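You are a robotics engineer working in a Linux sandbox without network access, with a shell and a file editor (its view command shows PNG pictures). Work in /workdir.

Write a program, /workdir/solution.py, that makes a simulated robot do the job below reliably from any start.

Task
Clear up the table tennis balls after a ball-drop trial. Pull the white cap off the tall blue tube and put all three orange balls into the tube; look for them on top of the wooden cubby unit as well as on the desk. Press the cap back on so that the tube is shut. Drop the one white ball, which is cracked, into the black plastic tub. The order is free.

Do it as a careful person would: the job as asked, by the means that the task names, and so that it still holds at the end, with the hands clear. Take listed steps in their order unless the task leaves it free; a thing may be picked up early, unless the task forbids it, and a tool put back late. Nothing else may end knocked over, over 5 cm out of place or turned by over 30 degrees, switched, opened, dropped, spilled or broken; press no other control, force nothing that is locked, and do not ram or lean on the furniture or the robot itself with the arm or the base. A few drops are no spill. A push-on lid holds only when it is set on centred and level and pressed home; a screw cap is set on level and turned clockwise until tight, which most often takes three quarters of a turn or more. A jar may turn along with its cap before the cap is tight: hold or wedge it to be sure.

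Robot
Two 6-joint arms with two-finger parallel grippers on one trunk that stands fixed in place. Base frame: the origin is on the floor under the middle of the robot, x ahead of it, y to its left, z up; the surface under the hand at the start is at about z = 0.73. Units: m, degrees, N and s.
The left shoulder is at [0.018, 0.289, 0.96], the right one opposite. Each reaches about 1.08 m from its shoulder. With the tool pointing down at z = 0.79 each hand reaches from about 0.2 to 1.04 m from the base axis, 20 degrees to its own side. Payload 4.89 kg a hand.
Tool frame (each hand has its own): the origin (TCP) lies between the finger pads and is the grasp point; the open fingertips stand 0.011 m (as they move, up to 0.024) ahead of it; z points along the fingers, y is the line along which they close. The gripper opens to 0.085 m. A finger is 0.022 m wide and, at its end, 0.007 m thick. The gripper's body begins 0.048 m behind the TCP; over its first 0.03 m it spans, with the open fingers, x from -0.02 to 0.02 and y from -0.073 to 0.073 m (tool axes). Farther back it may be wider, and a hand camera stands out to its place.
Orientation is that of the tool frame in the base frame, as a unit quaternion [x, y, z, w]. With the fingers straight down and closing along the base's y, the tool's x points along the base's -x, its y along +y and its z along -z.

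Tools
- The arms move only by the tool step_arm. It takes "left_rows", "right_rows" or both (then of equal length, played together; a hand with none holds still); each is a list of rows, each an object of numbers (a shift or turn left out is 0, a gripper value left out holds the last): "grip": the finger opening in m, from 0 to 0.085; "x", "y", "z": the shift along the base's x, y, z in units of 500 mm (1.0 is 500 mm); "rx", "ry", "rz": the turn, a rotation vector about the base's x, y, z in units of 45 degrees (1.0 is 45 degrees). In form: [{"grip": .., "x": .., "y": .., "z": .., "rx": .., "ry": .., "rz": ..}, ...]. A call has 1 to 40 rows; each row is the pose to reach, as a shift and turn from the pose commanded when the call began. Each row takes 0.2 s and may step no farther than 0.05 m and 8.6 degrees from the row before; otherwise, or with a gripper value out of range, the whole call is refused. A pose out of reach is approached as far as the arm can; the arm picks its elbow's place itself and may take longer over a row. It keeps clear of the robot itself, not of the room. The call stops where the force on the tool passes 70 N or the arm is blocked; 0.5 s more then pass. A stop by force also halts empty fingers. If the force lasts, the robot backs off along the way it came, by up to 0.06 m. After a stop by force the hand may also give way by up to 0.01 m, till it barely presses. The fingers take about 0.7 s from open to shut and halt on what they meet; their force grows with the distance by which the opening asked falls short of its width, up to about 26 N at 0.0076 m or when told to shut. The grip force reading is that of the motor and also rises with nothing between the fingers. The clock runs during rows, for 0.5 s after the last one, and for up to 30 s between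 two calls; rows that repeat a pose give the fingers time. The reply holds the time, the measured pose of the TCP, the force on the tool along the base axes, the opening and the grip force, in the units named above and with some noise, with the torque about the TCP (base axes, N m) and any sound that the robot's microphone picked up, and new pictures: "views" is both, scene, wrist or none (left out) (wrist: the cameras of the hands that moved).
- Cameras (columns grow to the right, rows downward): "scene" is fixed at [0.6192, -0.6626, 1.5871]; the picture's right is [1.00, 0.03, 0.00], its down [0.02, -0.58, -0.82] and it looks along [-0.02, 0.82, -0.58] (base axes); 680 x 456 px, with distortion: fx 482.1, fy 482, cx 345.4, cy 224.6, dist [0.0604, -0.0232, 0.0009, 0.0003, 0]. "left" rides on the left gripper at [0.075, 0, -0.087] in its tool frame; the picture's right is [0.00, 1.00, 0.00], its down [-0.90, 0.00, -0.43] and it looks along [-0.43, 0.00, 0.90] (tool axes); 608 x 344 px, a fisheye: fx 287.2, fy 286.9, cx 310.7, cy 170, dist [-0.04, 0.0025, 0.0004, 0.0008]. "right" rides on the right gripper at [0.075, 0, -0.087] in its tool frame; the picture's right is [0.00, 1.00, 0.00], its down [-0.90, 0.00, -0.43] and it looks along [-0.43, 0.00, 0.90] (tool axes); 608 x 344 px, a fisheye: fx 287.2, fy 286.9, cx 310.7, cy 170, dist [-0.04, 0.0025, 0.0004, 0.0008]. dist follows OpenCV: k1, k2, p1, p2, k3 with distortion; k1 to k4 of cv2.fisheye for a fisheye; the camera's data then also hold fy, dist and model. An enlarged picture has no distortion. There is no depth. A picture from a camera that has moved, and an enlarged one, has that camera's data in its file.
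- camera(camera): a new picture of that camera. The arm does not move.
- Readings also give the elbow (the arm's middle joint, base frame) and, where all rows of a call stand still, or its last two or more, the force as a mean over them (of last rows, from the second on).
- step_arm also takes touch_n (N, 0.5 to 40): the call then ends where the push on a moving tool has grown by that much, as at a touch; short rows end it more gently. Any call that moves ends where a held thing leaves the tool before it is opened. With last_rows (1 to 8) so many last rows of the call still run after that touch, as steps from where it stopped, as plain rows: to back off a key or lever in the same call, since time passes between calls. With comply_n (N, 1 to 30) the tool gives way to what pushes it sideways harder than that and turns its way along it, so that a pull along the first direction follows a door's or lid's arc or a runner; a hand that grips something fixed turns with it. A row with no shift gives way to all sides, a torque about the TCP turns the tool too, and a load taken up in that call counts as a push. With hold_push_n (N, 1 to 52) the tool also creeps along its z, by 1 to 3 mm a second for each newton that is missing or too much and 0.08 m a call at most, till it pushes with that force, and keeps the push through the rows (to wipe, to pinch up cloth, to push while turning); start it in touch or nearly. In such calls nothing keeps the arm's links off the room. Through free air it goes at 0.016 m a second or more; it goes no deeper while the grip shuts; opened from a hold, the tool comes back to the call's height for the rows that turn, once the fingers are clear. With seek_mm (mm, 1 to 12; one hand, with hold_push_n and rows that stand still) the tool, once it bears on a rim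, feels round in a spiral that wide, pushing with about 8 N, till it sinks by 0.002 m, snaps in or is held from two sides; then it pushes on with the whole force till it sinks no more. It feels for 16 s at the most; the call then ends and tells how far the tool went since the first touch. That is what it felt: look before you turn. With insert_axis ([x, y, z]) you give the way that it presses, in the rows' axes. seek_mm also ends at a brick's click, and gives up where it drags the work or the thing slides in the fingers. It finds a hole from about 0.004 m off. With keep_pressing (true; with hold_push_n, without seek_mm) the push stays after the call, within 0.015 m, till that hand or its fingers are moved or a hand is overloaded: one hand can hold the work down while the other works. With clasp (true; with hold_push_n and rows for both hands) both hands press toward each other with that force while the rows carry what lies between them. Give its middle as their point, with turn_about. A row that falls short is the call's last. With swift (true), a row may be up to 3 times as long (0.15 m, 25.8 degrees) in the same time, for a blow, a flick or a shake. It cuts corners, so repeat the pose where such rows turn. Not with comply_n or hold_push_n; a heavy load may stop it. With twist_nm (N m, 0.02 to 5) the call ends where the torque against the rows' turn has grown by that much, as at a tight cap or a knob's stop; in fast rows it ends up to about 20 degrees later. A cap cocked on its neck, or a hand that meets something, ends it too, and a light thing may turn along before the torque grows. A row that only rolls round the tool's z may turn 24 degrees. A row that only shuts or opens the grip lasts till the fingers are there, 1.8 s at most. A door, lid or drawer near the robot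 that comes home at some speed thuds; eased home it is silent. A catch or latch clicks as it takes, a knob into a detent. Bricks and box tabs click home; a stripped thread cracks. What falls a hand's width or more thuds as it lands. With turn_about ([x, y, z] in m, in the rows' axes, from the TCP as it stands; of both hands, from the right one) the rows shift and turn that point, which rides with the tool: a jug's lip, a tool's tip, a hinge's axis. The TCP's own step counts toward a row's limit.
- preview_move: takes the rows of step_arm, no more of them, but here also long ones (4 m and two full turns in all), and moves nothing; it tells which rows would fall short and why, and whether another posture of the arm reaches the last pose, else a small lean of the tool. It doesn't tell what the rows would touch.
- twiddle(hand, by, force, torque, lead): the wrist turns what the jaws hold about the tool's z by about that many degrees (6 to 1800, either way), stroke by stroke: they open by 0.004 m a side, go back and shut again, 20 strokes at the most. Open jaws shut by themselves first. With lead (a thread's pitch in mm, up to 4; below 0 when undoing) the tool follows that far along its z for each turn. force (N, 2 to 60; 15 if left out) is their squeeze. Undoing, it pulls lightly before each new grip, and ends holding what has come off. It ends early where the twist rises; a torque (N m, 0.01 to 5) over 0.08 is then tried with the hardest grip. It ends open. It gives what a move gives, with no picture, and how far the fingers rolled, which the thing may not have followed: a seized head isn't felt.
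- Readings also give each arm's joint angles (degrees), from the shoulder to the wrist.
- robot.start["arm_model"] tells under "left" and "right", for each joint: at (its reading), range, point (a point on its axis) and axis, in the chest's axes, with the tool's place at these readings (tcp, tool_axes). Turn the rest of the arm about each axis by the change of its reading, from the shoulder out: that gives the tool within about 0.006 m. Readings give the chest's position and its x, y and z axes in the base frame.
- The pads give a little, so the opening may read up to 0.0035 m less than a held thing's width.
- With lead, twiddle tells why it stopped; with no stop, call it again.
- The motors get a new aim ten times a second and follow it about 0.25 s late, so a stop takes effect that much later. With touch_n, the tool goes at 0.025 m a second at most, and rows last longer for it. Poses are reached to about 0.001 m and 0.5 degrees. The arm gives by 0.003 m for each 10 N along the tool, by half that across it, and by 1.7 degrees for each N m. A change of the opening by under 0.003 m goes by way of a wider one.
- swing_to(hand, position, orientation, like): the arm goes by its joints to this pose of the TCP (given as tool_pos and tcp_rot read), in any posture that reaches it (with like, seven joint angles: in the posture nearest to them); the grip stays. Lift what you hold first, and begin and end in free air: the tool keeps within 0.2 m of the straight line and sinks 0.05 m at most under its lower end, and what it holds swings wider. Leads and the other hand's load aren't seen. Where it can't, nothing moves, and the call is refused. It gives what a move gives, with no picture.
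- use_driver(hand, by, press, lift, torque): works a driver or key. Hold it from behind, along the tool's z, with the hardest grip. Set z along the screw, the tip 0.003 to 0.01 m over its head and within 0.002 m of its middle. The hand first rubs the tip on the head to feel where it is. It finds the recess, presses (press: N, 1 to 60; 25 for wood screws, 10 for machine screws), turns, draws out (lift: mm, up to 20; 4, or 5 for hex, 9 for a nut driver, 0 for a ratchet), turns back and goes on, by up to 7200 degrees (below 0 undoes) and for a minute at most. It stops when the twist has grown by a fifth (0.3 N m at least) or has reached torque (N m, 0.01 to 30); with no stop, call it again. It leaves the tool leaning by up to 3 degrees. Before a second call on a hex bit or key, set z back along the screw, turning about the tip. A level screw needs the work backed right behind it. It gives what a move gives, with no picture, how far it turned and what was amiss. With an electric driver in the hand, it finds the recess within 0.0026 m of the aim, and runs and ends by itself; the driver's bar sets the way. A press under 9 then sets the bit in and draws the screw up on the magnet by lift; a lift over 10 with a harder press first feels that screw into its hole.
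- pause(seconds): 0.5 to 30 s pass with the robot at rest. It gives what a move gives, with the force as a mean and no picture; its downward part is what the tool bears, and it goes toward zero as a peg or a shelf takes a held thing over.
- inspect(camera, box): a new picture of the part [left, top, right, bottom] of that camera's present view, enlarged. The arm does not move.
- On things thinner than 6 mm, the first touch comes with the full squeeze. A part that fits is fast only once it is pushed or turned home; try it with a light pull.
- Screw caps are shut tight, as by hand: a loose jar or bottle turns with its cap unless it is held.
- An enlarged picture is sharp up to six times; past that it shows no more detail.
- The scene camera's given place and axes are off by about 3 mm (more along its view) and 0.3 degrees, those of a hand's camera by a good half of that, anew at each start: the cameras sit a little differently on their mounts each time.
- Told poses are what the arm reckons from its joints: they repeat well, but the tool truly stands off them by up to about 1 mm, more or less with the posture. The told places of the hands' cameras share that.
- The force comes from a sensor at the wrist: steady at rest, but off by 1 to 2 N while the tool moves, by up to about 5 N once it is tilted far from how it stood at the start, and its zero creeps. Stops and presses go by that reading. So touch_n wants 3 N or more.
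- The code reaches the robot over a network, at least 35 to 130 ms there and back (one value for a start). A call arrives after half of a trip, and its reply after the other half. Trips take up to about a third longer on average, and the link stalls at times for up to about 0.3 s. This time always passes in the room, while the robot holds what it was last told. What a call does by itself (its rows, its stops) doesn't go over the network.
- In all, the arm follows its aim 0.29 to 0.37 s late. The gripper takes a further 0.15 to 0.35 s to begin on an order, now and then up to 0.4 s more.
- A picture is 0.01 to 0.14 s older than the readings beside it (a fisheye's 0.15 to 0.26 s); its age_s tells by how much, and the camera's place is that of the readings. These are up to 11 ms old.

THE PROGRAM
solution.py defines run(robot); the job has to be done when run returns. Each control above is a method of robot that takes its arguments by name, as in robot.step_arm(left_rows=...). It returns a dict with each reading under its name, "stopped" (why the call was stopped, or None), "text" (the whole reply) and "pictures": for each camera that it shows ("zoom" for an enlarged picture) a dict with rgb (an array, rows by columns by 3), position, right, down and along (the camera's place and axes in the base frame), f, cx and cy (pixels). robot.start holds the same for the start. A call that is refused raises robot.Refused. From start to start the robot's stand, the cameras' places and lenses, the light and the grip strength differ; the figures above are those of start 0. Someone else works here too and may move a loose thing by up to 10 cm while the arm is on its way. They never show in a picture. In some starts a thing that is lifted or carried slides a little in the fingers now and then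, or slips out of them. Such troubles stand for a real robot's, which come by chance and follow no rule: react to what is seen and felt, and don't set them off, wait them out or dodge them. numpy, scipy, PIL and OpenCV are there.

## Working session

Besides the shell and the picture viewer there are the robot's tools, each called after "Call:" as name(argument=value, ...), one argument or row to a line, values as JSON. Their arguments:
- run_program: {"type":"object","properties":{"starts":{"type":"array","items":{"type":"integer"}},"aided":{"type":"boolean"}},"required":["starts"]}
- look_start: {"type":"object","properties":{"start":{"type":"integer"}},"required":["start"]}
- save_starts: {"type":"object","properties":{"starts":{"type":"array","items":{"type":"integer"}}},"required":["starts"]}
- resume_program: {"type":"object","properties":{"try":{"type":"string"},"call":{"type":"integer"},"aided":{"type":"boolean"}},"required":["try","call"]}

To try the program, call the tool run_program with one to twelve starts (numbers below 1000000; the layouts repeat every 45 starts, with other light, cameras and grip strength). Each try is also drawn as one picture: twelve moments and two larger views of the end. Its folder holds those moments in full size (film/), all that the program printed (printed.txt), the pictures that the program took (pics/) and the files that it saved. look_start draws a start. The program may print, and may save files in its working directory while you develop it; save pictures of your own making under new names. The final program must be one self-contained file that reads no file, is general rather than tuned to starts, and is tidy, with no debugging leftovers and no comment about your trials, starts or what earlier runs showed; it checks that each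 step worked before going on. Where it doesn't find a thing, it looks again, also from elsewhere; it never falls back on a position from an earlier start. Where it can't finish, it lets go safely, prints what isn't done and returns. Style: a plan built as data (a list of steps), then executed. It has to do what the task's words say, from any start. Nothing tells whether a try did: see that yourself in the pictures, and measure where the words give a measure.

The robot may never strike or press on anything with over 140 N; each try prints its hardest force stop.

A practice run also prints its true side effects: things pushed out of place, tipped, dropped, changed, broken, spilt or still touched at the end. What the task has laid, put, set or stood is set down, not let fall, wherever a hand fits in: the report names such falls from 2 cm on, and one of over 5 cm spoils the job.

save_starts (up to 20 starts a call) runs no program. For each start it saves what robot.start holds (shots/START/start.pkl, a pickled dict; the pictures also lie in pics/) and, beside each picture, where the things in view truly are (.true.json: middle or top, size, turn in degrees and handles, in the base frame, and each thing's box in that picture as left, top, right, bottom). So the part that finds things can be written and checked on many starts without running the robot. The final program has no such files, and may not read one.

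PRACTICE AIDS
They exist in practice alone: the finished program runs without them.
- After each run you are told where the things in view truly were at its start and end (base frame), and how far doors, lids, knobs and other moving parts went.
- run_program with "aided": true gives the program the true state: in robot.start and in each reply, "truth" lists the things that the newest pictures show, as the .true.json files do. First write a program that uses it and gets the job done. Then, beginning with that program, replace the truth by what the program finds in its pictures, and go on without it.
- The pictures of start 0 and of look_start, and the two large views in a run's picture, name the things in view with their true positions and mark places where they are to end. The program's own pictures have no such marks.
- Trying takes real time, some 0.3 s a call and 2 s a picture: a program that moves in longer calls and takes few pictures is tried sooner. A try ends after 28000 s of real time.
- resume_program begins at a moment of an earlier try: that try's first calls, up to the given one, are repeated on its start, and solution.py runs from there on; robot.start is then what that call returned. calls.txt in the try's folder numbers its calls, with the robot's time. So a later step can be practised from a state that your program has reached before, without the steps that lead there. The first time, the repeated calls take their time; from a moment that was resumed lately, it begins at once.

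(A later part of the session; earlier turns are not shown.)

```bash
cd /workdir && cat src/b1_view.py src/b2_things.py src/b3_things.py
```

```text
# ---------------------------------------------------------------------------
# Pictures, and fitting outlines to them
# ---------------------------------------------------------------------------

def finger_reach(opening):
    """How far the fingertips stand ahead of the TCP at this opening."""
    return float(np.interp(opening, [0.0, 0.02, 0.04, 0.06, 0.085],
                           [0.024, 0.0238, 0.0225, 0.019, 0.011]))


def box_corners(xs, ys, zs):
    return np.array([(x, y, z) for x in xs for y in ys for z in zs], float)


class View:
    """A picture with its camera.

    For a hand's camera, `hand` is the tool's (position, rotation, opening) and `mount` the
    camera's place in the tool frame.
    """

    def __init__(self, picture, hand=None, mount=CAMERA_MOUNT):
        self.rgb = picture["rgb"].astype(np.float32)
        self.origin = np.array(picture["position"], float)
        self.axes = np.array([picture["right"], picture["down"], picture["along"]], float)
        self.focal = np.array([picture["f"], picture.get("fy", picture["f"])])
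        self.middle = np.array([picture["cx"], picture["cy"]]) - 0.5
        self.dist = np.array(picture.get("dist", np.zeros(5)), float)
        self.fisheye = picture.get("model") == "fisheye"
        self.hand = hand
        self.clear = np.zeros(self.rgb.shape[:2], np.uint8)     # pixels that show the room
        self.clear[2:-2, 2:-2] = 1
        if self.fisheye:
            rows, columns = np.indices(self.clear.shape)
            self.clear[np.hypot(columns - self.middle[0], rows - self.middle[1])
                       > 1.02 * self.focal[0]] = 0
        if hand is not None:
            self.origin = hand[0] + hand[1].apply(mount)
            self.hide_fingers(*hand)
        self._maps, self.balls = {}, None

    def hide_fingers(self, pos, rot, opening):
        half, tip = opening / 2, finger_reach(opening)
        for side in (-1, 1):
            pad = box_corners((-0.012, 0.012), side * (half + np.array([0, 0.009])), (tip - 0.04, tip))
            back = box_corners((-0.009, 0.009), side * (half + np.array([0, 0.017])),
                               (tip - 0.04, tip - 0.004))
            links = np.vstack([
                box_corners((-0.015, 0.015), side * (half + np.array([-0.002, 0.031])), (tip - 0.036,)),
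                box_corners((-0.02, 0.02), side * np.array([0.014, 0.052 + half / 2]), (-0.06,))])
            for part in (pad, back, links):
                hull = cv2.convexHull(self.project(pos + rot.apply(part)).round().astype(np.int32))
                cv2.fillConvexPoly(self.clear, hull, 0)
        self.clear[-14:] = 0

    def project(self, points):
        """Pixels of points; those behind the camera land far outside the picture."""
        x, y, z = np.moveaxis((np.asarray(points) - self.origin) @ self.axes.T, -1, 0)
        k = self.dist
        if self.fisheye:
            off = np.maximum(np.hypot(x, y), 1e-9)
            angle = np.arctan2(off, z)
            a2 = np.minimum(angle, 1.5) ** 2
            scale = angle * (1 + a2 * (k[0] + a2 * (k[1] + a2 * (k[2] + a2 * k[3])))) / off
            u, v = x * scale, y * scale
        else:
            x, y = x / np.maximum(z, 1e-3), y / np.maximum(z, 1e-3)
            r2 = np.minimum(x * x + y * y, 1.2)
            scale = 1 + r2 * (k[0] + r2 * (k[1] + r2 * k[4]))
            u = x * scale + 2 * k[2] * x * y + k[3] * (r2 + 2 * x * x)
            v = y * scale + 2 * k[3] * x * y + k[2] * (r2 + 2 * y * y)
        return np.stack([u, v], -1) * self.focal + self.middle

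    def rays(self, pixels):
        """Unit directions of pixels, in the base frame."""
        matrix = np.array([[self.focal[0], 0, self.middle[0]], [0, self.focal[1], self.middle[1]],
                           [0, 0, 1]])
        undistort = cv2.fisheye.undistortPoints if self.fisheye else cv2.undistortPoints
        flat = undistort(np.array(pixels, float).reshape(-1, 1, 2), matrix, self.dist)[:, 0]
        return unit(np.c_[flat, np.ones(len(flat))]) @ self.axes

    def along_sight(self, point, z):
        """Where the line of sight through a point passes a height."""
        sight = point - self.origin
        return self.origin + sight * (z - self.origin[2]) / sight[2]

    @staticmethod
    def sample(image, pixels):
        """Interpolated values of an image at any array of pixels."""
        flat = np.clip(pixels, -9, 9999).reshape(-1, 2).astype(np.float32)
        grid = np.zeros((-(-len(flat) // 1024), 1024, 2), np.float32)
        grid.reshape(-1, 2)[:len(flat)] = flat
        values = cv2.remap(image, grid, None, cv2.INTER_LINEAR)
        return values.reshape(-1, *image.shape[2:])[:len(flat)].reshape(
            pixels.shape[:-1] + image.shape[2:])

    def shows(self, pixels):
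        return self.sample(self.clear, pixels) > 0

    def map(self, name):
        """A feature of each pixel; the one-channel ones are high on the thing they name."""
        if name not in self._maps:
            soft = cv2.GaussianBlur(self.rgb, (0, 0), 0.8)
            r, g, b = cv2.split(soft)
            light = (r + g + b) / 3
            fine = np.log(light + 20) - cv2.GaussianBlur(np.log(light + 20), (0, 0), 2)
            self._maps.update({
                "colour": soft / 255,
                "tone": np.log(soft + 20),
                "light": np.log(light + 20),
                "dark": -np.log(light + 20),
                "dim": -light / 255,
                "fine": fine,       # without soft shadows
                "orange": (r - 0.75 * g - 0.25 * b) / 255,
                "blue": (b - r) / (r + b + 30),
            })
        return self._maps[name]

    def slopes(self, name, blur):
        """Gradient of a one-channel feature, per pixel."""
        if (name, blur) not in self._maps:
            soft = cv2.GaussianBlur(self.map(name), (0, 0), blur)
            self._maps[name, blur] = np.dstack(np.gradient(soft)[::-1])
        return self._maps[name, blur]

    def trace(self, outline):
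        """Pixels and outward normals along an outline of short pieces (..., piece, end, xyz).

        A piece runs so that the thing lies on its right in the picture.
        """
        ends = self.project(outline)
        step = ends[..., 1, :] - ends[..., 0, :]
        step /= np.maximum(np.linalg.norm(step, axis=-1, keepdims=True), 1e-9)
        return ends.mean(-2), np.stack([step[..., 1], -step[..., 0]], -1)

    def match(self, outline, name, blur, floor, signed=False):
        """How well edges run along each outline (up to 1); `floor` is the faintest that counts."""
        pixels, normals = self.trace(outline)
        slope = self.sample(self.slopes(name, blur), pixels)
        across, total = -(slope * normals).sum(-1), (slope * slope).sum(-1)
        if signed:
            votes = across * np.abs(across) / (total + floor ** 2)
        else:
            votes = (2 * across ** 2 - total) / (total + floor ** 2)
        shown = self.shows(pixels)
        return (votes * shown).sum(-1) / np.maximum(shown.sum(-1), 0.6 * shown.shape[-1])

    def edges(self, outline, name, reach, floor):
        """The clearest edge within `reach` pixels of each piece: its pixel, normal and worth."""
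        pixels, normals = self.trace(outline)
        offsets = np.arange(-reach - 1, reach + 1.01, 0.5)
        lines = pixels[:, None] + offsets[:, None] * normals[:, None]
        profile = self.sample(self.map(name), lines)
        drop = profile[:, :-2] - profile[:, 2:]
        drop = np.linalg.norm(drop, axis=-1) / np.sqrt(3) if drop.ndim == 3 else drop
        shown = self.shows(lines)
        drop = drop * shown[:, 1:-1]
        peaks = (drop[:, 1:-1] > drop[:, :-2]) & (drop[:, 1:-1] >= drop[:, 2:])
        nearness = 1 - 0.5 * (offsets[2:-2] / reach) ** 2
        best = np.argmax(np.sqrt(np.maximum(drop[:, 1:-1], 0)) * peaks * nearness, axis=1) + 1
        row = np.arange(len(best))
        before, top, after = (drop[row, best + i] for i in (-1, 0, 1))
        shift = np.clip(0.5 * (before - after) / np.minimum(before - 2 * top + after, -1e-9), -1, 1)
        found = pixels + (offsets[best + 1] + 0.5 * shift)[:, None] * normals
        visible = self.shows(pixels)
        worth = np.clip(top / floor - 0.5, 0, 1) * peaks[row, best - 1] * visible
        return found, normals, worth, visible


def fit(views, outline, guess, passes, free=None, slack=0.02):
    """Fit `outline(pose, eye)` to the edges in some views.

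    Each pass is (feature, reach in pixels, faintest edge); `free` lists the parts of the pose
    that may change, and `slack` how far they may before that costs as much as a pixel.
    Returns the pose and the share of the visible outline that lies on an edge.
    """
    start, pose = np.array(guess, float), np.array(guess, float)
    free = list(range(len(pose))) if free is None else list(free)
    slack = np.broadcast_to(slack, pose.shape)[free]
    for name, reach, floor in passes:
        anchor = pose.copy()
        found = [view.edges(outline(pose, view.origin), name, reach, floor) for view in views]
        worth = np.concatenate([edge[2] for edge in found])

        def misses(trial):
            return np.concatenate([
                ((view.project(outline(trial, view.origin)).mean(-2) - edge[0]) * edge[1]).sum(-1)
                for view, edge in zip(views, found)])

        miss = misses(anchor)
        jacobian = np.stack([(misses(anchor + 1e-4 * np.eye(len(pose))[i]) - miss) / 1e-4
                             for i in free], axis=1)
        step = np.zeros(len(free))
        for scale in np.geomspace(reach, max(0.7, reach / 5), 8):
            weight = worth / (1 + ((miss + jacobian @ step) / scale) ** 2) ** 2
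            step = np.linalg.solve((jacobian.T * weight) @ jacobian + np.diag(slack ** -2.0),
                                   -(jacobian.T * weight) @ miss - (anchor - start)[free] / slack ** 2)
        pose[free] += step
    visible = np.concatenate([edge[3] for edge in found])
    on_edge = worth * (np.abs(miss + jacobian @ step) < 1.3)
    return pose, float(on_edge.sum() / max(visible.sum(), 0.5 * len(visible)))


def pieces(points):
    """A chain of points (..., point, xyz) as an outline."""
    return np.stack([points[..., :-1, :], points[..., 1:, :]], -2)


def arc(centre, radius, first, last, count):
    """Level arc; from a larger angle to a smaller one it outlines a disc seen from above."""
    angles = np.linspace(first, last, count + 1, axis=-1)
    ring = np.stack([np.cos(angles), np.sin(angles), 0 * angles], -1)
    return pieces(centre[..., None, :] + radius * ring / np.cos((last - first) / count / 2).mean())


def ball_outline(centre, eye, count=40):
    sight = centre - eye
    distance = np.linalg.norm(sight, axis=-1, keepdims=True)
    sight = sight / distance
    a = unit(np.cross(sight, [0.03, 1.0, 0.0]))
    b = np.cross(sight, a)
    angles = np.linspace(0, 2 * np.pi, count + 1)[:, None]
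    radius = BALL_R * np.sqrt(np.maximum(1 - (BALL_R / distance) ** 2, 0.01)) / np.cos(np.pi / count)
    middle = centre - sight * BALL_R ** 2 / distance
    return pieces(middle[..., None, :] + radius[..., None]
                  * (np.cos(angles) * a[..., None, :] + np.sin(angles) * b[..., None, :]))


def facing(centre, radius, eye):
    """Angle toward the eye round an upright cylinder, and from there to its flanks."""
    toward = eye[:2] - centre[..., :2]
    return (np.arctan2(toward[..., 1], toward[..., 0]),
            np.arccos(np.minimum(radius / np.maximum(np.linalg.norm(toward, axis=-1), 1e-6), 0.99)))


def flanks(foot, radius, heights, eye, count):
    """The two sides of an upright cylinder between two heights over its foot."""
    toward, spread = facing(foot, radius, eye)
    sides = []
    for angle, (low, high) in ((toward - spread, heights), (toward + spread, heights[::-1])):
        base = foot + radius * np.stack([np.cos(angle), np.sin(angle), 0 * angle], -1)
        sides.append(pieces(base[..., None, :] + np.linspace(low, high, count + 1)[:, None] * UP))
    return np.concatenate(sides, -3)


def near_arc(centre, radius, eye, count):
    """The side of a level circle that faces an eye above it."""
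    toward, spread = facing(centre, radius, eye)
    return arc(centre, radius, toward + 0.9 * spread, toward - 0.9 * spread, count)


def disc_outline(centre, radius, count):
    turn = np.zeros(centre.shape[:-1])
    return arc(centre, radius, turn + 2 * np.pi, turn, count)


def cap_outline(top, eye):
    """A cap seen from above: its face and the near side of its lower edge."""
    return np.concatenate([disc_outline(top, CAP_R, 48),
                           near_arc(top - CAP_H * UP, CAP_R, eye, 14)], -3)


def rim_outline(pose, box, count=12):
    """The straight sides of a box's rim; a pose is (x, y, z, turn in radians)."""
    x, y, corner = box.width / 2, box.length / 2, box.corner
    sides = [((-x, corner - y), (-x, y - corner)), ((corner - x, y), (x - corner, y)),
             ((x, y - corner), (x, corner - y)), ((x - corner, -y), (corner - x, -y))]
    flat = np.concatenate([pieces(np.linspace(a, b, count + 1)) for a, b in sides])
    cos, sin = (f(pose[..., 3])[..., None, None] for f in (np.cos, np.sin))
    return pose[..., None, None, :3] + np.stack(
        [flat[..., 0] * cos - flat[..., 1] * sin, flat[..., 0] * sin + flat[..., 1] * cos,
         0 * flat[..., 0] * cos], -1)


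def level_grid(xs, ys, z, step):
    x, y = np.meshgrid(np.arange(xs[0], xs[1], step), np.arange(ys[0], ys[1], step), indexing="ij")
    return np.stack([x, y, np.full_like(x, z)], -1)


def grid_around(point, radius, step):
    return level_grid((point[0] - radius, point[0] + radius),
                      (point[1] - radius, point[1] + radius), point[2], step)


def best_places(grid, score, least, count, apart=7):
    """The places of the highest separate peaks of a score."""
    peaks = np.argwhere((score == ndimage.maximum_filter(score, apart)) & (score > least))
    return [grid[tuple(i)] for i in sorted(peaks, key=lambda i: -score[tuple(i)])[:count]]


# ---------------------------------------------------------------------------
# Finding the things
# ---------------------------------------------------------------------------

@dataclass
class Ball:
    colour: str
    centre: np.ndarray
    spread: np.ndarray      # covariance of the centre
    quality: float

    def apart(self, other):
        """Distance to another sighting, in standard deviations."""
        offset = self.centre - other.centre
        return float(np.sqrt(offset @ np.linalg.solve(self.spread + other.spread, offset)))


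def camera_mount(view):
    """Where a hand's camera really sits in the tool frame, from its open fingertips, or None."""
    pos, rot, opening = view.hand
    edges = [((0.0105, 0.007, 0.002), (0.0105, 0.007, 0.007), 4),
             ((0.010, 0.0055, 0.0095), (0.010, 0.0015, 0.0095), 5),
             ((0.006, 0.0, 0.011), (-0.006, 0.0, 0.011), 7),
             ((-0.011, 0.0, 0.004), (-0.011, 0.0, -0.018), 8)]
    tips = np.concatenate([
        pieces(((np.linspace(a, b, count + 1) + [0, opening / 2, 0]) * [1, side, 1])[::-side])
        for side in (-1, 1) for a, b, count in edges])
    bare = copy(view)
    bare.clear = np.ones_like(view.clear)
    shift, on_edge = fit([bare], lambda shift, _: pos + (tips - shift) @ rot.as_matrix().T, np.zeros(3),
                         [("dark", 9, 0.03), ("dark", 5, 0.03), ("dim", 2.5, 0.015), ("dim", 2, 0.015)],
                         slack=0.004)
    return rot.inv().apply(view.origin - pos) + shift if on_edge > 0.7 else None


def within_reach(point):
    return (0.2 < point[0] < 1.2 and abs(point[1]) < 0.7
            and DESK_Z < point[2] < DESK_Z + 0.45)


def round_spots(view):
    """The clearest round outlines of any size and contrast, as (pixel, radius)."""
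    image = np.dstack([view.map("tone"), 8 * view.map("orange")])
    clear, spots = view.clear.astype(np.float32), []
    y, x = np.mgrid[-15:16, -15:16]
    radii = 5.3 * 2 ** (np.arange(8) / 6)
    for scale in (1, 2, 4, 8):
        down, right = np.gradient(image, axis=(0, 1))
        weight = clear / ((right ** 2 + down ** 2).sum(-1) + 0.02 ** 2)
        grain = [(right ** 2 - down ** 2).sum(-1) * weight, (2 * right * down).sum(-1) * weight]
        scores = []
        for radius in radii:
            ring = np.exp(-((np.hypot(x, y) - radius) / 0.9) ** 2)
            ring /= ring.sum()
            along = sum(cv2.filter2D(part, -1, ring * wave(2 * np.arctan2(y, x)))
                        for part, wave in zip(grain, (np.cos, np.sin)))
            scores.append(along / np.maximum(cv2.filter2D(clear, -1, ring), 0.6))
        scores = np.array(scores)
        peaks = (scores == ndimage.maximum_filter(scores, (3, 5, 5))) & (scores > 0.4)
        spots += [(scores[k, row, column], np.array([column, row]) * scale, radii[k] * scale)
                  for k, row, column in np.argwhere(peaks)]
        image, clear = cv2.pyrDown(image), cv2.pyrDown(clear)
    return [spot[1:] for spot in sorted(spots, key=lambda spot: -spot[0])[:100]]


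def colour_at(view, centre):
    """'orange', 'white' or None for what the view shows where a ball would be."""
    rim = view.trace(ball_outline(centre, view.origin))[0]
    middle = view.project(centre)
    inside = np.vstack([middle + (rim - middle) * share for share in (0.25, 0.5, 0.75)])
    shown = view.shows(inside)
    if shown.mean() < 0.5:
        return None
    red, green, blue = np.median(view.sample(view.map("colour"), inside)[shown], axis=0) + 1e-3
    if red > 0.15 and 0.3 < green / red < 0.85 and blue / red < 0.55:
        return "orange"
    if red > 0.18 and 0.72 < green / red < 1.15 and 0.55 < blue / red < 1.2:
        return "white"
    return None


def roundness(view, colour, centres):
    """How clearly the view shows a ball's outline at each of some places."""
    outlines = ball_outline(centres, view.origin, 28)
    if colour == "orange":
        return view.match(outlines, "orange", 0.7, 0.005, signed=True)
    return view.match(outlines, "fine", 0.7, 0.002)


def measure_ball(view, colour, guess, reach=2.5, slack=0.05):
    """Fit a ball near a guess to one view; its apparent size gives the distance."""
    name, floor = ("orange", 0.01) if colour == "orange" else ("colour", 0.006)
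    centre, on_edge = fit([view], ball_outline, guess,
                          [(name, reach, floor), (name, 2.0, floor), (name, 1.5, floor)], slack=slack)
    quality = float(roundness(view, colour, centre) * (1 + on_edge) / 2)
    ray, size = unit(centre - view.origin), view.focal[0] * BALL_R
    distance = size / (size / np.linalg.norm(centre - view.origin) + BLUR_LOSS)
    across, along = 0.002 + 0.005 * distance, 0.01 * distance + 0.3 * distance ** 2 / size
    spread = across ** 2 * np.eye(3) + along ** 2 * np.outer(ray, ray)
    return Ball(colour, view.origin + distance * ray, spread, quality)


def balls_in(view, colour):
    """What may be balls of a colour in one view, the clearest first."""
    if view.balls is None:
        balls = []
        for pixel, radius in round_spots(view):
            rays = view.rays(pixel + radius * np.array([[0, 0], [1, 0], [-1, 0], [0, 1], [0, -1]]))
            width = max(np.linalg.norm(rays[1:] - rays[0], axis=1).mean(), 1e-3)
            guess = view.origin + rays[0] * BALL_R / width
            seen = colour_at(view, guess)
            if seen:
                ball = measure_ball(view, seen, guess, max(2.5, 0.12 * radius))
                if ball.quality > 0.5 and colour_at(view, ball.centre) == seen:
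                    balls.append(ball)
        balls.sort(key=lambda ball: -ball.quality)
        view.balls = [ball for i, ball in enumerate(balls) if all(ball.apart(b) > 2 for b in balls[:i])]
    return [ball for ball in view.balls if ball.colour == colour]


def fuse(balls):
    weights = [np.linalg.inv(ball.spread) for ball in balls]
    spread = np.linalg.inv(sum(weights))
    return Ball(balls[0].colour, spread @ sum(w @ b.centre for w, b in zip(weights, balls)), spread,
                sum(ball.quality ** 2 for ball in balls))


def find_balls(views, colour):
    """Balls of a colour on which at least two views agree, the surest first."""
    sightings = [balls_in(view, colour) for view in views]
    groups = []
    for own in sightings:
        for seed in own:
            group = [seed]
            for others in sightings:
                if others is not own and others:
                    nearest = min(others, key=fuse(group).apart)
                    group += [nearest] * (fuse(group).apart(nearest) < 3.3)
            if len(group) > 1 and within_reach(fuse(group).centre):
                groups.append(group)
    balls, taken = [], set()
    for group in sorted(groups, key=lambda group: -fuse(group).quality):
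        if not taken & set(map(id, group)):
            taken |= set(map(id, group))
            balls.append(fuse(group))
    return balls


def balls_near(view, colour, place, span, least):
    """Balls at the height of a place and within `span` of it, the likeliest first."""
    grid = grid_around(place, span, 1.3 * np.linalg.norm(place - view.origin) / view.focal[0])
    balls = [measure_ball(view, colour, guess, slack=(0.01, 0.01, 0.004))
             for guess in best_places(grid, roundness(view, colour, grid), 0.3, 12, apart=11)
             if colour_at(view, guess) == colour]
    return sorted((ball for ball in balls if ball.quality > least),
                  key=lambda ball: gap(ball.centre, place) - ball.quality)


def count_in_tube(view, foot):
    """How many balls a view straight down the tube shows, from the size of the top one."""
    lining = view.trace(disc_outline(foot + (TUBE_H - 0.01) * UP, 0.7 * TUBE_R, 24))[0]
    if np.median(view.sample(view.map("blue"), lining)) > 0:
        return 0
    scores = []
    for below in range(3):
        centre, on_edge = fit([view], ball_outline, foot + (0.004 + BALL_R * (1 + 2 * below)) * UP,
                              [("dark", 4, 0.03), ("dark", 2, 0.03)], free=(0, 1), slack=0.002)
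        scores.append(on_edge + view.match(ball_outline(centre, view.origin), "dark", 0.5, 0.02, signed=True))
    return 1 + int(np.argmax(scores))
def tube_outline(foot, eye, count=14):
    """The tube's foot and its flanks, whose sheen makes it look a little slimmer than it is."""
    return np.concatenate([flanks(foot, TUBE_R - 0.001, (0.01, 0.09), eye, count),
                           near_arc(foot, TUBE_R, eye, count)], -3)


def find_tube(views, near=None):
    """The foot of the blue tube, anywhere on the desk or near a place, or None."""
    grid = (level_grid((0.2, 1.0), (-0.6, 0.6), DESK_Z, 0.006) if near is None
            else grid_around(at_height(near, DESK_Z), 0.14, 0.004))
    score = 0
    for view in views:
        front = grid + TUBE_R * unit((view.origin - grid) * [1, 1, 0])
        front = view.project(front[..., None, :] + np.linspace(0.03, 0.09, 5)[:, None] * UP)
        usual = np.median(view.map("blue")[view.clear > 0])
        blue = (view.sample(view.map("blue"), front) > usual + 0.09).mean(-1)
        outlines = tube_outline(grid, view.origin, 5)
        score = score + blue * view.match(outlines, "dark", 1.5, 0.04, signed=True)
    for guess in best_places(grid, score, 0.35 * min(len(views), 3), 3):
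        foot, on_edge = fit(views, tube_outline, guess,
                            [("dark", 6, 0.04), ("dim", 3, 0.02), ("dim", 2, 0.02)], free=(0, 1))
        if on_edge > 0.5:
            return foot
    return None


def blue_height(view, foot):
    """How far over its foot the tube shows blue in a close view from the side."""
    toward, heights = unit(at_height(view.origin - foot, 0)), np.arange(0.105, 0.165, 0.0005)
    lines = (foot + TUBE_R * toward + heights[:, None, None] * UP
             + np.outer((-0.004, 0, 0.004), np.cross(UP, toward)))
    blue = view.sample(view.map("blue"), view.project(lines)).mean(1)
    return heights[np.argmax(np.r_[blue[:-1] < np.median(blue[:30]) - 0.1, True])]


def find_rim(views, box, guess, span, step, rise=0.0):
    """A dark box's rim near a place, as ((x, y, z, turn), share on an edge).

    It is sought within `span` sideways and `rise` up and down.
    """
    offsets = np.arange(-span, span + 1e-6, step)
    poses = np.stack(np.meshgrid(guess[0] + offsets, guess[1] + offsets,
                                 guess[2] + np.arange(-rise, rise + 1e-6, 1.5 * step),
                                 np.radians(np.arange(-90, 90, 10))), -1).reshape(-1, 4)
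    outlines = rim_outline(poses, box, 5)
    blurs = [0.5 * step * view.focal[0] / np.linalg.norm(guess[:3] - view.origin) for view in views]
    score = sum(view.match(outlines, "dark", blur, 0.1 / blur, signed=True)
                for view, blur in zip(views, blurs))
    fits = [fit(views, lambda pose, _: rim_outline(pose, box), pose,
                [("dark", 2.5 * max(blurs), 0.04), ("dark", 4, 0.04), ("dim", 2.5, 0.015)],
                free=(0, 1, 2, 3) if rise else (0, 1, 3), slack=(0.02, 0.02, 0.02, 0.3))
            for pose in poses[np.argsort(-score)[:4]]]
    return max(fits, key=lambda found: found[1])


def find_tub(views):
    """The rim of the black tub, from the space that looks black in all views, or None."""
    step = 0.015
    grid = np.stack([level_grid((0.25, 1.15), (-0.65, 0.65), z, step)
                     for z in np.arange(DESK_Z + step, DESK_Z + 0.45, step)], 2)
    black = seen = 0
    for view in views:
        pixels, light = view.project(grid), view.map("light")
        shown = view.shows(pixels)
        dark = view.sample(light, pixels) < np.percentile(light[view.clear > 0], 75) - 0.9
        black, seen = black + (dark & shown), seen + shown
    score = ndimage.uniform_filter((black / np.maximum(seen, 3)) ** 3, (8, 8, 7), mode="constant")
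    rims = [find_rim(views, TUB, middle + TUB.height / 2 * UP, 0.048, 0.012, 0.054)
            for middle in best_places(grid, score, 0.2, 2, apart=15)]
    rim, on_edge = max(rims, key=lambda found: found[1], default=(None, 0))
    return rim if on_edge > 0.35 else None


def measure_cap_from_side(view, expected):
    """The middle of the cap's lower edge and its lean about the line of sight, or None."""
    ahead = unit(at_height(expected - view.origin, 0))
    frame = np.array([ahead, np.cross(UP, ahead), UP])
    upright = (np.concatenate([flanks(expected, CAP_R, (0.002, CAP_H - 0.002), view.origin, 10),
                               near_arc(expected, CAP_R, view.origin, 24)]) - expected) @ frame.T

    def outline(pose, _=None):
        x, y, z = np.moveaxis(upright, -1, 0)
        cos, sin = (f(pose[..., 3])[..., None, None] for f in (np.cos, np.sin))
        leaning = np.stack([x + 0 * cos, y * cos - z * sin, y * sin + z * cos], -1)
        return expected + (leaning + pose[..., None, None, :3]) @ frame

    offsets = np.arange(-0.012, 0.0121, 0.0008)
    poses = np.stack(np.meshgrid(0, offsets, offsets, np.radians(np.arange(-24, 25, 3))), -1).reshape(-1, 4)
    sides, lower = np.split(outline(poses), [20], axis=1)
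    score = view.match(sides, "light", 1.5, 0.008) + view.match(lower, "light", 1.5, 0.03, signed=True)
    pose, on_edge = max((fit([view], outline, guess, [("colour", 3, 0.01), ("colour", 2, 0.01)],
                             slack=(0.0005, 0.01, 0.01, 0.3)) for guess in poses[np.argsort(-score)[:5]]),
                        key=lambda found: found[1])
    return (expected + pose[:3] @ frame, pose[3] * ahead) if on_edge > 0.6 else None


def find_caps(view, near, span):
    """Places near a given one where the middle of the cap's face may be, the likeliest first."""
    grid = grid_around(near, span, 1.5 * np.linalg.norm(near - view.origin) / view.focal[0])
    faces = []
    for guess in best_places(grid, view.match(cap_outline(grid, view.origin), "light", 0.8, 0.006), 0.3, 4):
        face, on_edge = fit([view], cap_outline, guess, [("tone", 3, 0.012), ("tone", 2, 0.012)],
                            free=(0, 1))
        faces.append((on_edge + view.match(cap_outline(face, view.origin), "light", 0.5, 0.006), face))
    return [face for score, face in sorted(faces, key=lambda found: -found[0]) if score > 1.15]


def clutter(view, places, desk):
    """The share of the desk round each place that does not look like the bare desk at `desk`."""
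    disc = grid_around(np.zeros(3), 0.075, 0.003).reshape(-1, 3)
    disc = disc[np.linalg.norm(disc, axis=1) < 0.075]
    tone = view.map("tone")
    pixels = view.project(desk + 2 * disc)
    usual = np.median(view.sample(tone, pixels)[view.shows(pixels)], axis=0)
    pixels = view.project(places[:, None] + disc)
    change = view.sample(tone, pixels) - usual
    sharp = np.linalg.norm(view.sample(view.slopes("light", 0.5), pixels), axis=-1) > 0.07
    odd = sharp | (np.ptp(change, axis=-1) > 0.25) | (change.mean(-1) < -0.8) | ~view.shows(pixels)
    return odd.mean(-1)
```

```bash
cd /workdir && for s in 14 3 16; do echo "=== $s"; grep -n -A32 "inject at hold" runs/017_start$s/log.txt | cut -c1-230; done; cat dev/scen.txt; cat dev/mkinj.sh; cat dev/inj.py
```

```text
=== 14
60:!! inject at hold the tube
61-   #50 whiteballisintub-lookintotub step l t93 p[0.8148, 0.2139, 1.1368] F[0.4, 0.7, 0.0] o0.0847 g0 q6 5  
62-   #51 whiteballisintub-lookintotub step l t97 p[0.5023, -0.1208, 0.9491] F[-0.1, 0.1, 0.0] o0.0847 g0 q6 -11  
63-   #53 truth W=[0.828, 0.206, 0.909]
64-      find_caps -> [[ 0.501  -0.1204  0.879 ]] (0.0s)
65-   #54 before-f step l t100 p[0.5009, -0.1208, 0.8742] F[0.6, 0.0, -0.4] o0.0847 g0 q6 -11  
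66-   #55 before-f step l t102 p[0.5008, -0.1207, 0.8743] F[0.6, -0.3, 0.3] o0.0559 g39 q6 -11  
67-   #56 before-f step l t103 p[0.5005, -0.1206, 0.8899] F[0.3, -0.1, -1.6] o0.0559 g39 q6 -11  
68-   #57 before-f step l t104 p[0.4312, -0.1905, 0.8889] F[0.9, 0.4, -0.7] o0.0559 g38 q6 -3  
69-   #58 before-f step l t106 p[0.4312, -0.1906, 0.8744] F[0.1, 0.4, 0.1] o0.0559 g39 q6 -3 STOP stopped in row 6 (left hand): the force on the tool changed by as much as was asked; the commanded pose now li 
70-   #59 before-f step l t108 p[0.4312, -0.1906, 0.8744] F[0.5, 0.0, 0.3] o0.0852 g0 q6 -3  
71-   #60 before-f step l t109 p[0.4302, -0.1905, 0.9746] F[0.4, 0.2, -1.2] o0.0852 g0 q6 -3  
72-   #61 before-f step l t114 p[0.4998, 0.3499, 1.2004] F[0.0, -0.4, 0.0] o0.0852 g0 q6 -38  
73-!! injected
74-   #62 before-f step l t116 p[0.5327, 0.0986, 1.1289] F[0.1, 0.6, 0.1] o0.0852 g0 q6 1  
75-   #64 truth tube=[0.43, -0.19, 0.797] cap=[0.43, -0.19, 0.868]
76-      find_tube -> [ 0.4324 -0.192   0.73  ] (0.0s)
77-!! Trying to hold the tube: the right hand cannot reach the tube
78-   #66 holdtube-viewfrom step l t121 p[0.4617, 0.0281, 1.1304] F[-0.2, 0.3, -0.2] o0.0852 g0 q6 10  
79-      find_tube -> [ 0.4317 -0.192   0.73  ] (0.0s)
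80-!! Trying to hold the tube: the right hand cannot reach the tube
81-   #70 holdtube-viewfrom step l t126 p[0.4619, 0.0274, 1.1294] F[0.0, 0.3, -0.4] o0.0852 g0 q6 10  
82-      find_tube -> [ 0.4314 -0.1919  0.73  ] (0.0s)
83-!! Trying to hold the tube: the right hand cannot reach the tube
84-   #74 holdtube-viewfrom step l t130 p[0.4619, 0.0276, 1.1296] F[0.4, 0.2, -0.7] o0.0852 g0 q6 10  
85-      find_tube -> [ 0.4316 -0.192   0.73  ] (0.0s)
86-!! Trying to hold the tube: the right hand cannot reach the tube
87-== take the left hand away
88-   #78 holdtube-viewfrom step l t135 p[0.5499, 0.1012, 1.1504] F[0.5, -0.1, -1.1] o0.0852 g0 q6 20  
89-== let go of the tube
90-      find_tube -> [ 0.4299 -0.1897  0.73  ] (0.0s)
91-!! Not done: hold the tube; pull the cap off; stand the cap on the desk; put the first orange ball into the tube; put the second orange ball into the tube; put the third orange ball into the tube; press the cap back on
=== 3
39:!! inject at hold the tube
40-   #34 whiteballisintub-lookintotub step l t59 p[0.8666, 0.209, 1.1337] F[0.1, 0.7, 0.2] o0.0853 g0 q6 5  
41-   #35 whiteballisintub-lookintotub step l t63 p[0.551, -0.1205, 0.9492] F[0.4, -0.1, 0.6] o0.0853 g0 q6 -10  
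42-      find_caps -> [[ 0.55   -0.1199  0.879 ]] (0.0s)
43-   #38 before-f step l t66 p[0.5505, -0.1194, 0.8753] F[0.6, -0.6, 0.1] o0.0853 g0 q6 -11  
44-   #39 before-f step l t67 p[0.5506, -0.1195, 0.875] F[0.7, 0.1, 0.6] o0.0561 g37 q6 -11  
45-   #40 before-f step l t68 p[0.5504, -0.1194, 0.889] F[0.1, 0.4, -0.7] o0.0561 g36 q6 -11  
46-   #41 before-f step l t70 p[0.5498, -0.2201, 0.8907] F[0.5, -0.4, -0.8] o0.0561 g37 q6 -5  
47-   #42 before-f step l t72 p[0.5508, -0.2197, 0.8751] F[-0.1, 0.1, 0.7] o0.0561 g36 q6 -5 STOP stopped in row 7 (left hand): the force on the tool changed by as much as was asked; the commanded pose now li 
48-   #43 before-f step l t74 p[0.5507, -0.2197, 0.8751] F[0.6, -0.5, 0.3] o0.0853 g0 q6 -5  
49-   #44 before-f step l t75 p[0.5507, -0.2193, 0.9748] F[1.0, -1.1, -0.1] o0.0853 g0 q6 -5  
50-   #45 before-f step l t80 p[0.4996, 0.3496, 1.2] F[0.8, 0.5, 1.1] o0.0853 g0 q6 -38  
51-!! injected
52-   #46 before-f step l t82 p[0.5811, 0.0998, 1.13] F[0.4, -0.3, -0.1] o0.0853 g0 q6 -1  
53-   #48 truth tube=[0.561, -0.21, 0.797] cap=[0.561, -0.21, 0.868]
54-      find_tube -> [ 0.5616 -0.211   0.73  ] (0.0s)
55-   #49 holdtube-viewfrom swin r t86 p[0.4757, -0.2625, 0.985] F[-0.3, -0.6, -1.9] o0.0853 g0 q6 -31  
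56-      find_tube -> [ 0.562  -0.2096  0.73  ] (0.0s)
57-   #52 attempt-holdtube step r t90 p[0.4964, -0.2481, 0.8153] F[-1.2, -1.1, -2.1] o0.0853 g0 q6 0  
58-      find_tube -> [ 0.5622 -0.2102  0.73  ] (0.0s)
59-   #55 attempt-holdtube step r t93 p[0.5624, -0.2103, 0.815] F[-1.3, -1.2, -2.2] o0.0853 g0 q6 0  
60-      measure_cap_from_side -> [[ 0.562  -0.2099  0.8569], [0.0026 0.0016 0.    ]] (0.3s)
61-   #58 attempt-holdtube step r t97 p[0.5623, -0.2104, 0.815] F[-1.4, -1.4, -2.0] o0.0479 g36 q6 0  
62-== pull the cap off
63-   #59 attempt-holdtube step l t100 p[0.563, -0.2105, 0.9493] F[0.6, 0.7, 0.7] o0.0853 g0 q6 -17  
64-   #61 truth tube=[0.562, -0.21, 0.798] cap=[0.562, -0.21, 0.868]
65-      find_caps -> [[ 0.5615 -0.2101  0.879 ]] (0.0s)
66-      measure_cap_from_side -> [[ 0.5627 -0.2106  0.8568], [-0.0001 -0.     -0.    ]] (0.4s)
67-   #64 attempt-pullcap step l t105 p[0.5616, -0.2101, 0.8796] F[0.3, 0.4, 0.5] o0.0853 g0 q6 -18  
68-   #65 attempt-pullcap step l t107 p[0.5616, -0.2101, 0.8799] F[0.9, 0.1, 0.8] o0.0551 g37 q6 -18  
69-   #66 attempt-pullcap step l t110 p[0.5611, -0.2102, 0.9147] F[0.7, -0.4, 0.2] o0.0551 g37 q6 -18  heard: pop
70-   #68 truth cap=[0.562, -0.211, 0.903]
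71-      blue_height -> 0.1460 (0.0s)
=== 16
60:!! inject at hold the tube
61-   #50 whiteballisintub-lookintotub step l t91 p[0.8143, 0.2622, 1.1394] F[0.5, -1.4, 1.2] o0.0852 g0 q6 2  
62-   #51 whiteballisintub-lookintotub step l t95 p[0.5007, -0.0703, 0.9485] F[0.2, -1.6, 1.1] o0.0852 g0 q6 -12  
63-      find_caps -> [[ 0.5005 -0.0698  0.879 ]] (0.0s)
64-   #54 before-f step l t98 p[0.5004, -0.0695, 0.8749] F[0.1, -0.8, 1.1] o0.0852 g0 q6 -12  
65-   #55 before-f step l t99 p[0.5006, -0.0694, 0.8751] F[-0.2, -0.9, 1.1] o0.0564 g30 q6 -12  
66-   #56 before-f step l t100 p[0.5003, -0.0692, 0.8898] F[0.0, -1.5, -0.7] o0.0564 g30 q6 -12  
67-   #57 before-f step l t102 p[0.5603, -0.0096, 0.8898] F[-0.9, -1.2, -0.2] o0.0564 g29 q6 -19  
68-   #58 before-f step l t104 p[0.5605, -0.0099, 0.8751] F[-0.2, -0.3, 1.1] o0.0564 g30 q6 -19 STOP stopped in row 6 (left hand): the force on the tool changed by as much as was asked; the commanded pose now li 
69-   #59 before-f step l t106 p[0.5605, -0.0099, 0.875] F[-0.6, -0.4, 0.1] o0.0847 g0 q6 -19  
70-   #60 before-f step l t107 p[0.5604, -0.0097, 0.9754] F[0.6, -1.2, 0.1] o0.0847 g0 q6 -19  
71-   #61 before-f step l t110 p[0.5, 0.3504, 1.2003] F[0.1, -2.1, 0.9] o0.0852 g0 q6 -38  
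72-!! injected
73-   #62 before-f step l t112 p[0.531, 0.1492, 1.1291] F[0.1, -0.5, 0.3] o0.0847 g0 q6 -4  
74-   #64 truth tube=[0.525, -0.042, 0.797] cap=[0.525, -0.042, 0.868]
75-      find_tube -> [ 0.5263 -0.0433  0.73  ] (0.0s)
76-   #65 holdtube-viewfrom swin r t117 p[0.4582, -0.1164, 0.9849] F[-1.1, 1.2, 0.7] o0.0852 g0 q6 -23  
77-      find_tube -> [ 0.5253 -0.0409  0.73  ] (0.0s)
78-   #68 attempt-holdtube step r t120 p[0.4746, -0.0984, 0.8152] F[-1.3, 1.1, 1.6] o0.0852 g0 q6 0  
79-      find_tube -> [ 0.5252 -0.0408  0.73  ] (0.0s)
80-   #71 attempt-holdtube step r t123 p[0.5247, -0.0399, 0.8149] F[-1.3, 0.8, 0.8] o0.0852 g0 q6 0  
81-      measure_cap_from_side -> [[ 0.5249 -0.0404  0.8568], [-0.0003 -0.0003 -0.    ]] (0.3s)
82-   #74 attempt-holdtube step r t126 p[0.5246, -0.0401, 0.8149] F[-1.3, 0.8, 1.0] o0.0480 g23 q6 0  
83-== pull the cap off
84-   #75 attempt-holdtube step l t129 p[0.5246, -0.0408, 0.9491] F[-0.1, -0.9, 0.9] o0.0847 g0 q6 -10  
85-      find_caps -> [[ 0.5248 -0.0422  0.879 ]] (0.0s)
86-      measure_cap_from_side -> [[ 0.5248 -0.04    0.8569], [-0.0017 -0.0019 -0.    ]] (0.4s)
87-   #80 attempt-pullcap step l t134 p[0.5251, -0.041, 0.8799] F[-0.1, -1.2, 0.8] o0.0847 g0 q6 -10  
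88-   #81 attempt-pullcap step l t135 p[0.525, -0.0412, 0.8802] F[-1.2, -2.2, 1.1] o0.0564 g30 q6 -10  
89-   #82 attempt-pullcap step l t138 p[0.5247, -0.0409, 0.9148] F[0.6, -1.0, -0.6] o0.0564 g29 q6 -10  heard: pop
90-   #84 truth cap=[0.525, -0.041, 0.902] tilt 1
91-      blue_height -> 0.1460 (0.0s)
92-      blue_height -> 0.1460 (0.0s)
SCEN={
0:[('white',slip('pick',0.02)),('first',slip('pick',0.03)),('third',slip('pick',0.02)),('press',slip('pick',0.02))],
1:[('white',move_ball('white ball',0,A([-0.02,-0.10,-0.003]))),('press',forget('cap'))],
2:[('hold the tube',move_tube(A([-0.10,0,0])))],
3:[('hold the tube',move_tube(A([0.0,-0.10,0]))),('press',cap_error(A([0.003,-0.003,0])))],
4:[('hold the tube',move_tube(A([-0.05,0.085,0]))),('press',cap_error(A([0.003,0.003,0])))],
5:[('hold the tube',move_ball('orange ball',2,A([0.095,0.0,0]))),('first',far_error(A([0.03,0.05,0])))],
6:[('hold the tube',move_ball('orange ball',2,A([0.05,0.0,0]))),('white',wrong('tub',A([0.0,0.1,0])))],
14:[('white',move_ball('white ball',0,A([0.055,-0.06,-0.003]))),('hold the tube',move_tube(A([-0.07,-0.07,0])))],
15:[('white',move_ball('white ball',0,A([0.03,-0.095,-0.003]))),('hold the tube',move_tube(A([0.03,-0.09,0])))],
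16:[('white',move_ball('white ball',0,A([0.075,-0.02,-0.003]))),('hold the tube',move_tube(A([0.06,0.06,0])))],
11:[('hold the tube',move_ball('orange ball',0,A([0.0,0.057,0]),turn=0)),('press',slip('centre_cap',0.05))],
13:[('hold the tube',move_ball('orange ball',0,A([0.082,0.057,0]),turn=0)),('first',slip('put_ball_in_tube',0.10))],
}
cd /workdir; python3 -c "
open('dev/scen.py','w').write('_SCEN_SRC=%r\n'%open('dev/scen.txt').read())"; python3 dev/build.py log.py wrap.py startmap.py scen.py inj.py
# dev: fault injection. SCEN maps a practice start to a list of faults.
_run2=run
def _tr(job,name):
    return [np.array(t['centre']) for t in job.left.robot.truth if t['name']==name]
def _put(job,place,name):
    left,g=job.left,GRASPS[name]; place=np.array(place,float)
    rot=job.stance(place,g.short,g.opening) if job.put_turn is None else attitude(left.bearing(place)+job.put_turn)
    ahead=rot.apply(UP); p=place-g.short*ahead
    job.travel(p+0.05*UP,rot); left.feel(p-0.006*UP,stride=0.003); job.let_go(); left.go(p-0.07*ahead)
def move_ball(name,which,delta,turn=None):
    def f(job):
        keep={k:list(v) for k,v in job.leads.items()}
        src=keep[name][which]; job.leads[name]=[src]; job.pick(name); job.put_turn=turn
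        _put(job,job.if_lost[0]+np.array(delta),name); job.leads=keep
        job.travel(np.array((0.5,0.35,1.2)),attitude(-25,15))
    return f
def move_tube(delta):
    def f(job):
        left=job.left; rot=attitude(left.bearing(job.tube)); face=job.tube+(CAP_SEAT+CAP_H)*UP
        job.travel(face+0.07*UP,rot,OPEN); face=find_caps(left.look(),face,0.012)[0]
        left.go(face-0.004*UP,rot,stride=0.015); left.grip(0.04); p=left.pos
        left.go(p+0.015*UP,stride=0.01); left.go(p+0.015*UP+delta,stride=0.02); left.feel(p+delta-0.003*UP,stride=0.003); left.grip(OPEN)
        left.go(left.pos+0.1*UP); job.travel(np.array((0.5,0.35,1.2)),attitude(-25,15))
    return f
def move_tray(delta):
    def f(job):
        left=job.left; w=job.leads['white ball'][0]; c=np.array([w[0]-0.036,w[1]+0.067,0.762])
        p=c+[0,0.098,0.008]; rot=attitude(0)
        job.travel(p+0.06*UP,rot,0.03); left.go(p,stride=0.01); left.grip(0.0); left.go(p+delta,stride=0.004); left.grip(0.03); left.go(left.pos+0.1*UP)
        job.travel(np.array((0.5,0.35,1.2)),attitude(-25,15))
    return f
def forget(*names):
    def f(job):
        for n in names:
            job.leads[n]=[]
            if n=='tub': job.tub=None
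    return f
def wrong(name,delta):
    def f(job):
        if name=='tub': job.tub=job.tub+np.r_[delta,0]
        else: job.leads[name][0]=job.leads[name][0]+delta
    return f
def slip(stage,height):
    """the next go() called from `stage` while holding loses the thing `height` along its way"""
    def f(job):
        left=job.left; go=left.go
        def g(pos,rot=None,via=(),stride=0.04):
            st=[x.function for x in _in.stack(0)[1:4]]
            if job.held and stage in st[:3]:
                del left.go
                first=np.array(via[0][0] if via else pos); d=first-left.pos
                go(left.pos+d/max(np.linalg.norm(d),1e-6)*min(height,np.linalg.norm(d)),stride=stride); dev('!! SLIP',job.held,left.pos)
                left.play([{'grip':min(OPEN,left.opening+0.012)}]); left.play([{}]*4)
                go(pos,rot,via,stride); left.play([{'grip':left.asked}]); return
            go(pos,rot,via,stride)
        left.go=g
    return f
def far_error(delta):
    def f(job):
        spot=job.spots
        def g(*a):
            del job.spots; return [p+delta for p in spot(*a)]
        job.spots=g
    return f
def cap_error(delta):
    def f(job):
        cc=job.centre_cap
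        def g():
            del job.centre_cap; home=cc(); job.left.go(job.left.pos+delta); return home+delta
        job.centre_cap=g
    return f
A=np.array
exec(_SCEN_SRC)
def run(robot):
    p=robot.start['pictures']
    n=_STARTS[tuple(round(float(x),4) for x in p['scene']['position'])+(round(p['left']['f'],1),)]
    todo=list(SCEN.get(n,[]))
    def before(job,step):
        for item in list(todo):
            if item[0] in step.name:
                todo.remove(item); dev('!! inject at',item[0]); item[1](job); dev('!! injected')
    globals()['before_step']=before
    _run2(robot)
```

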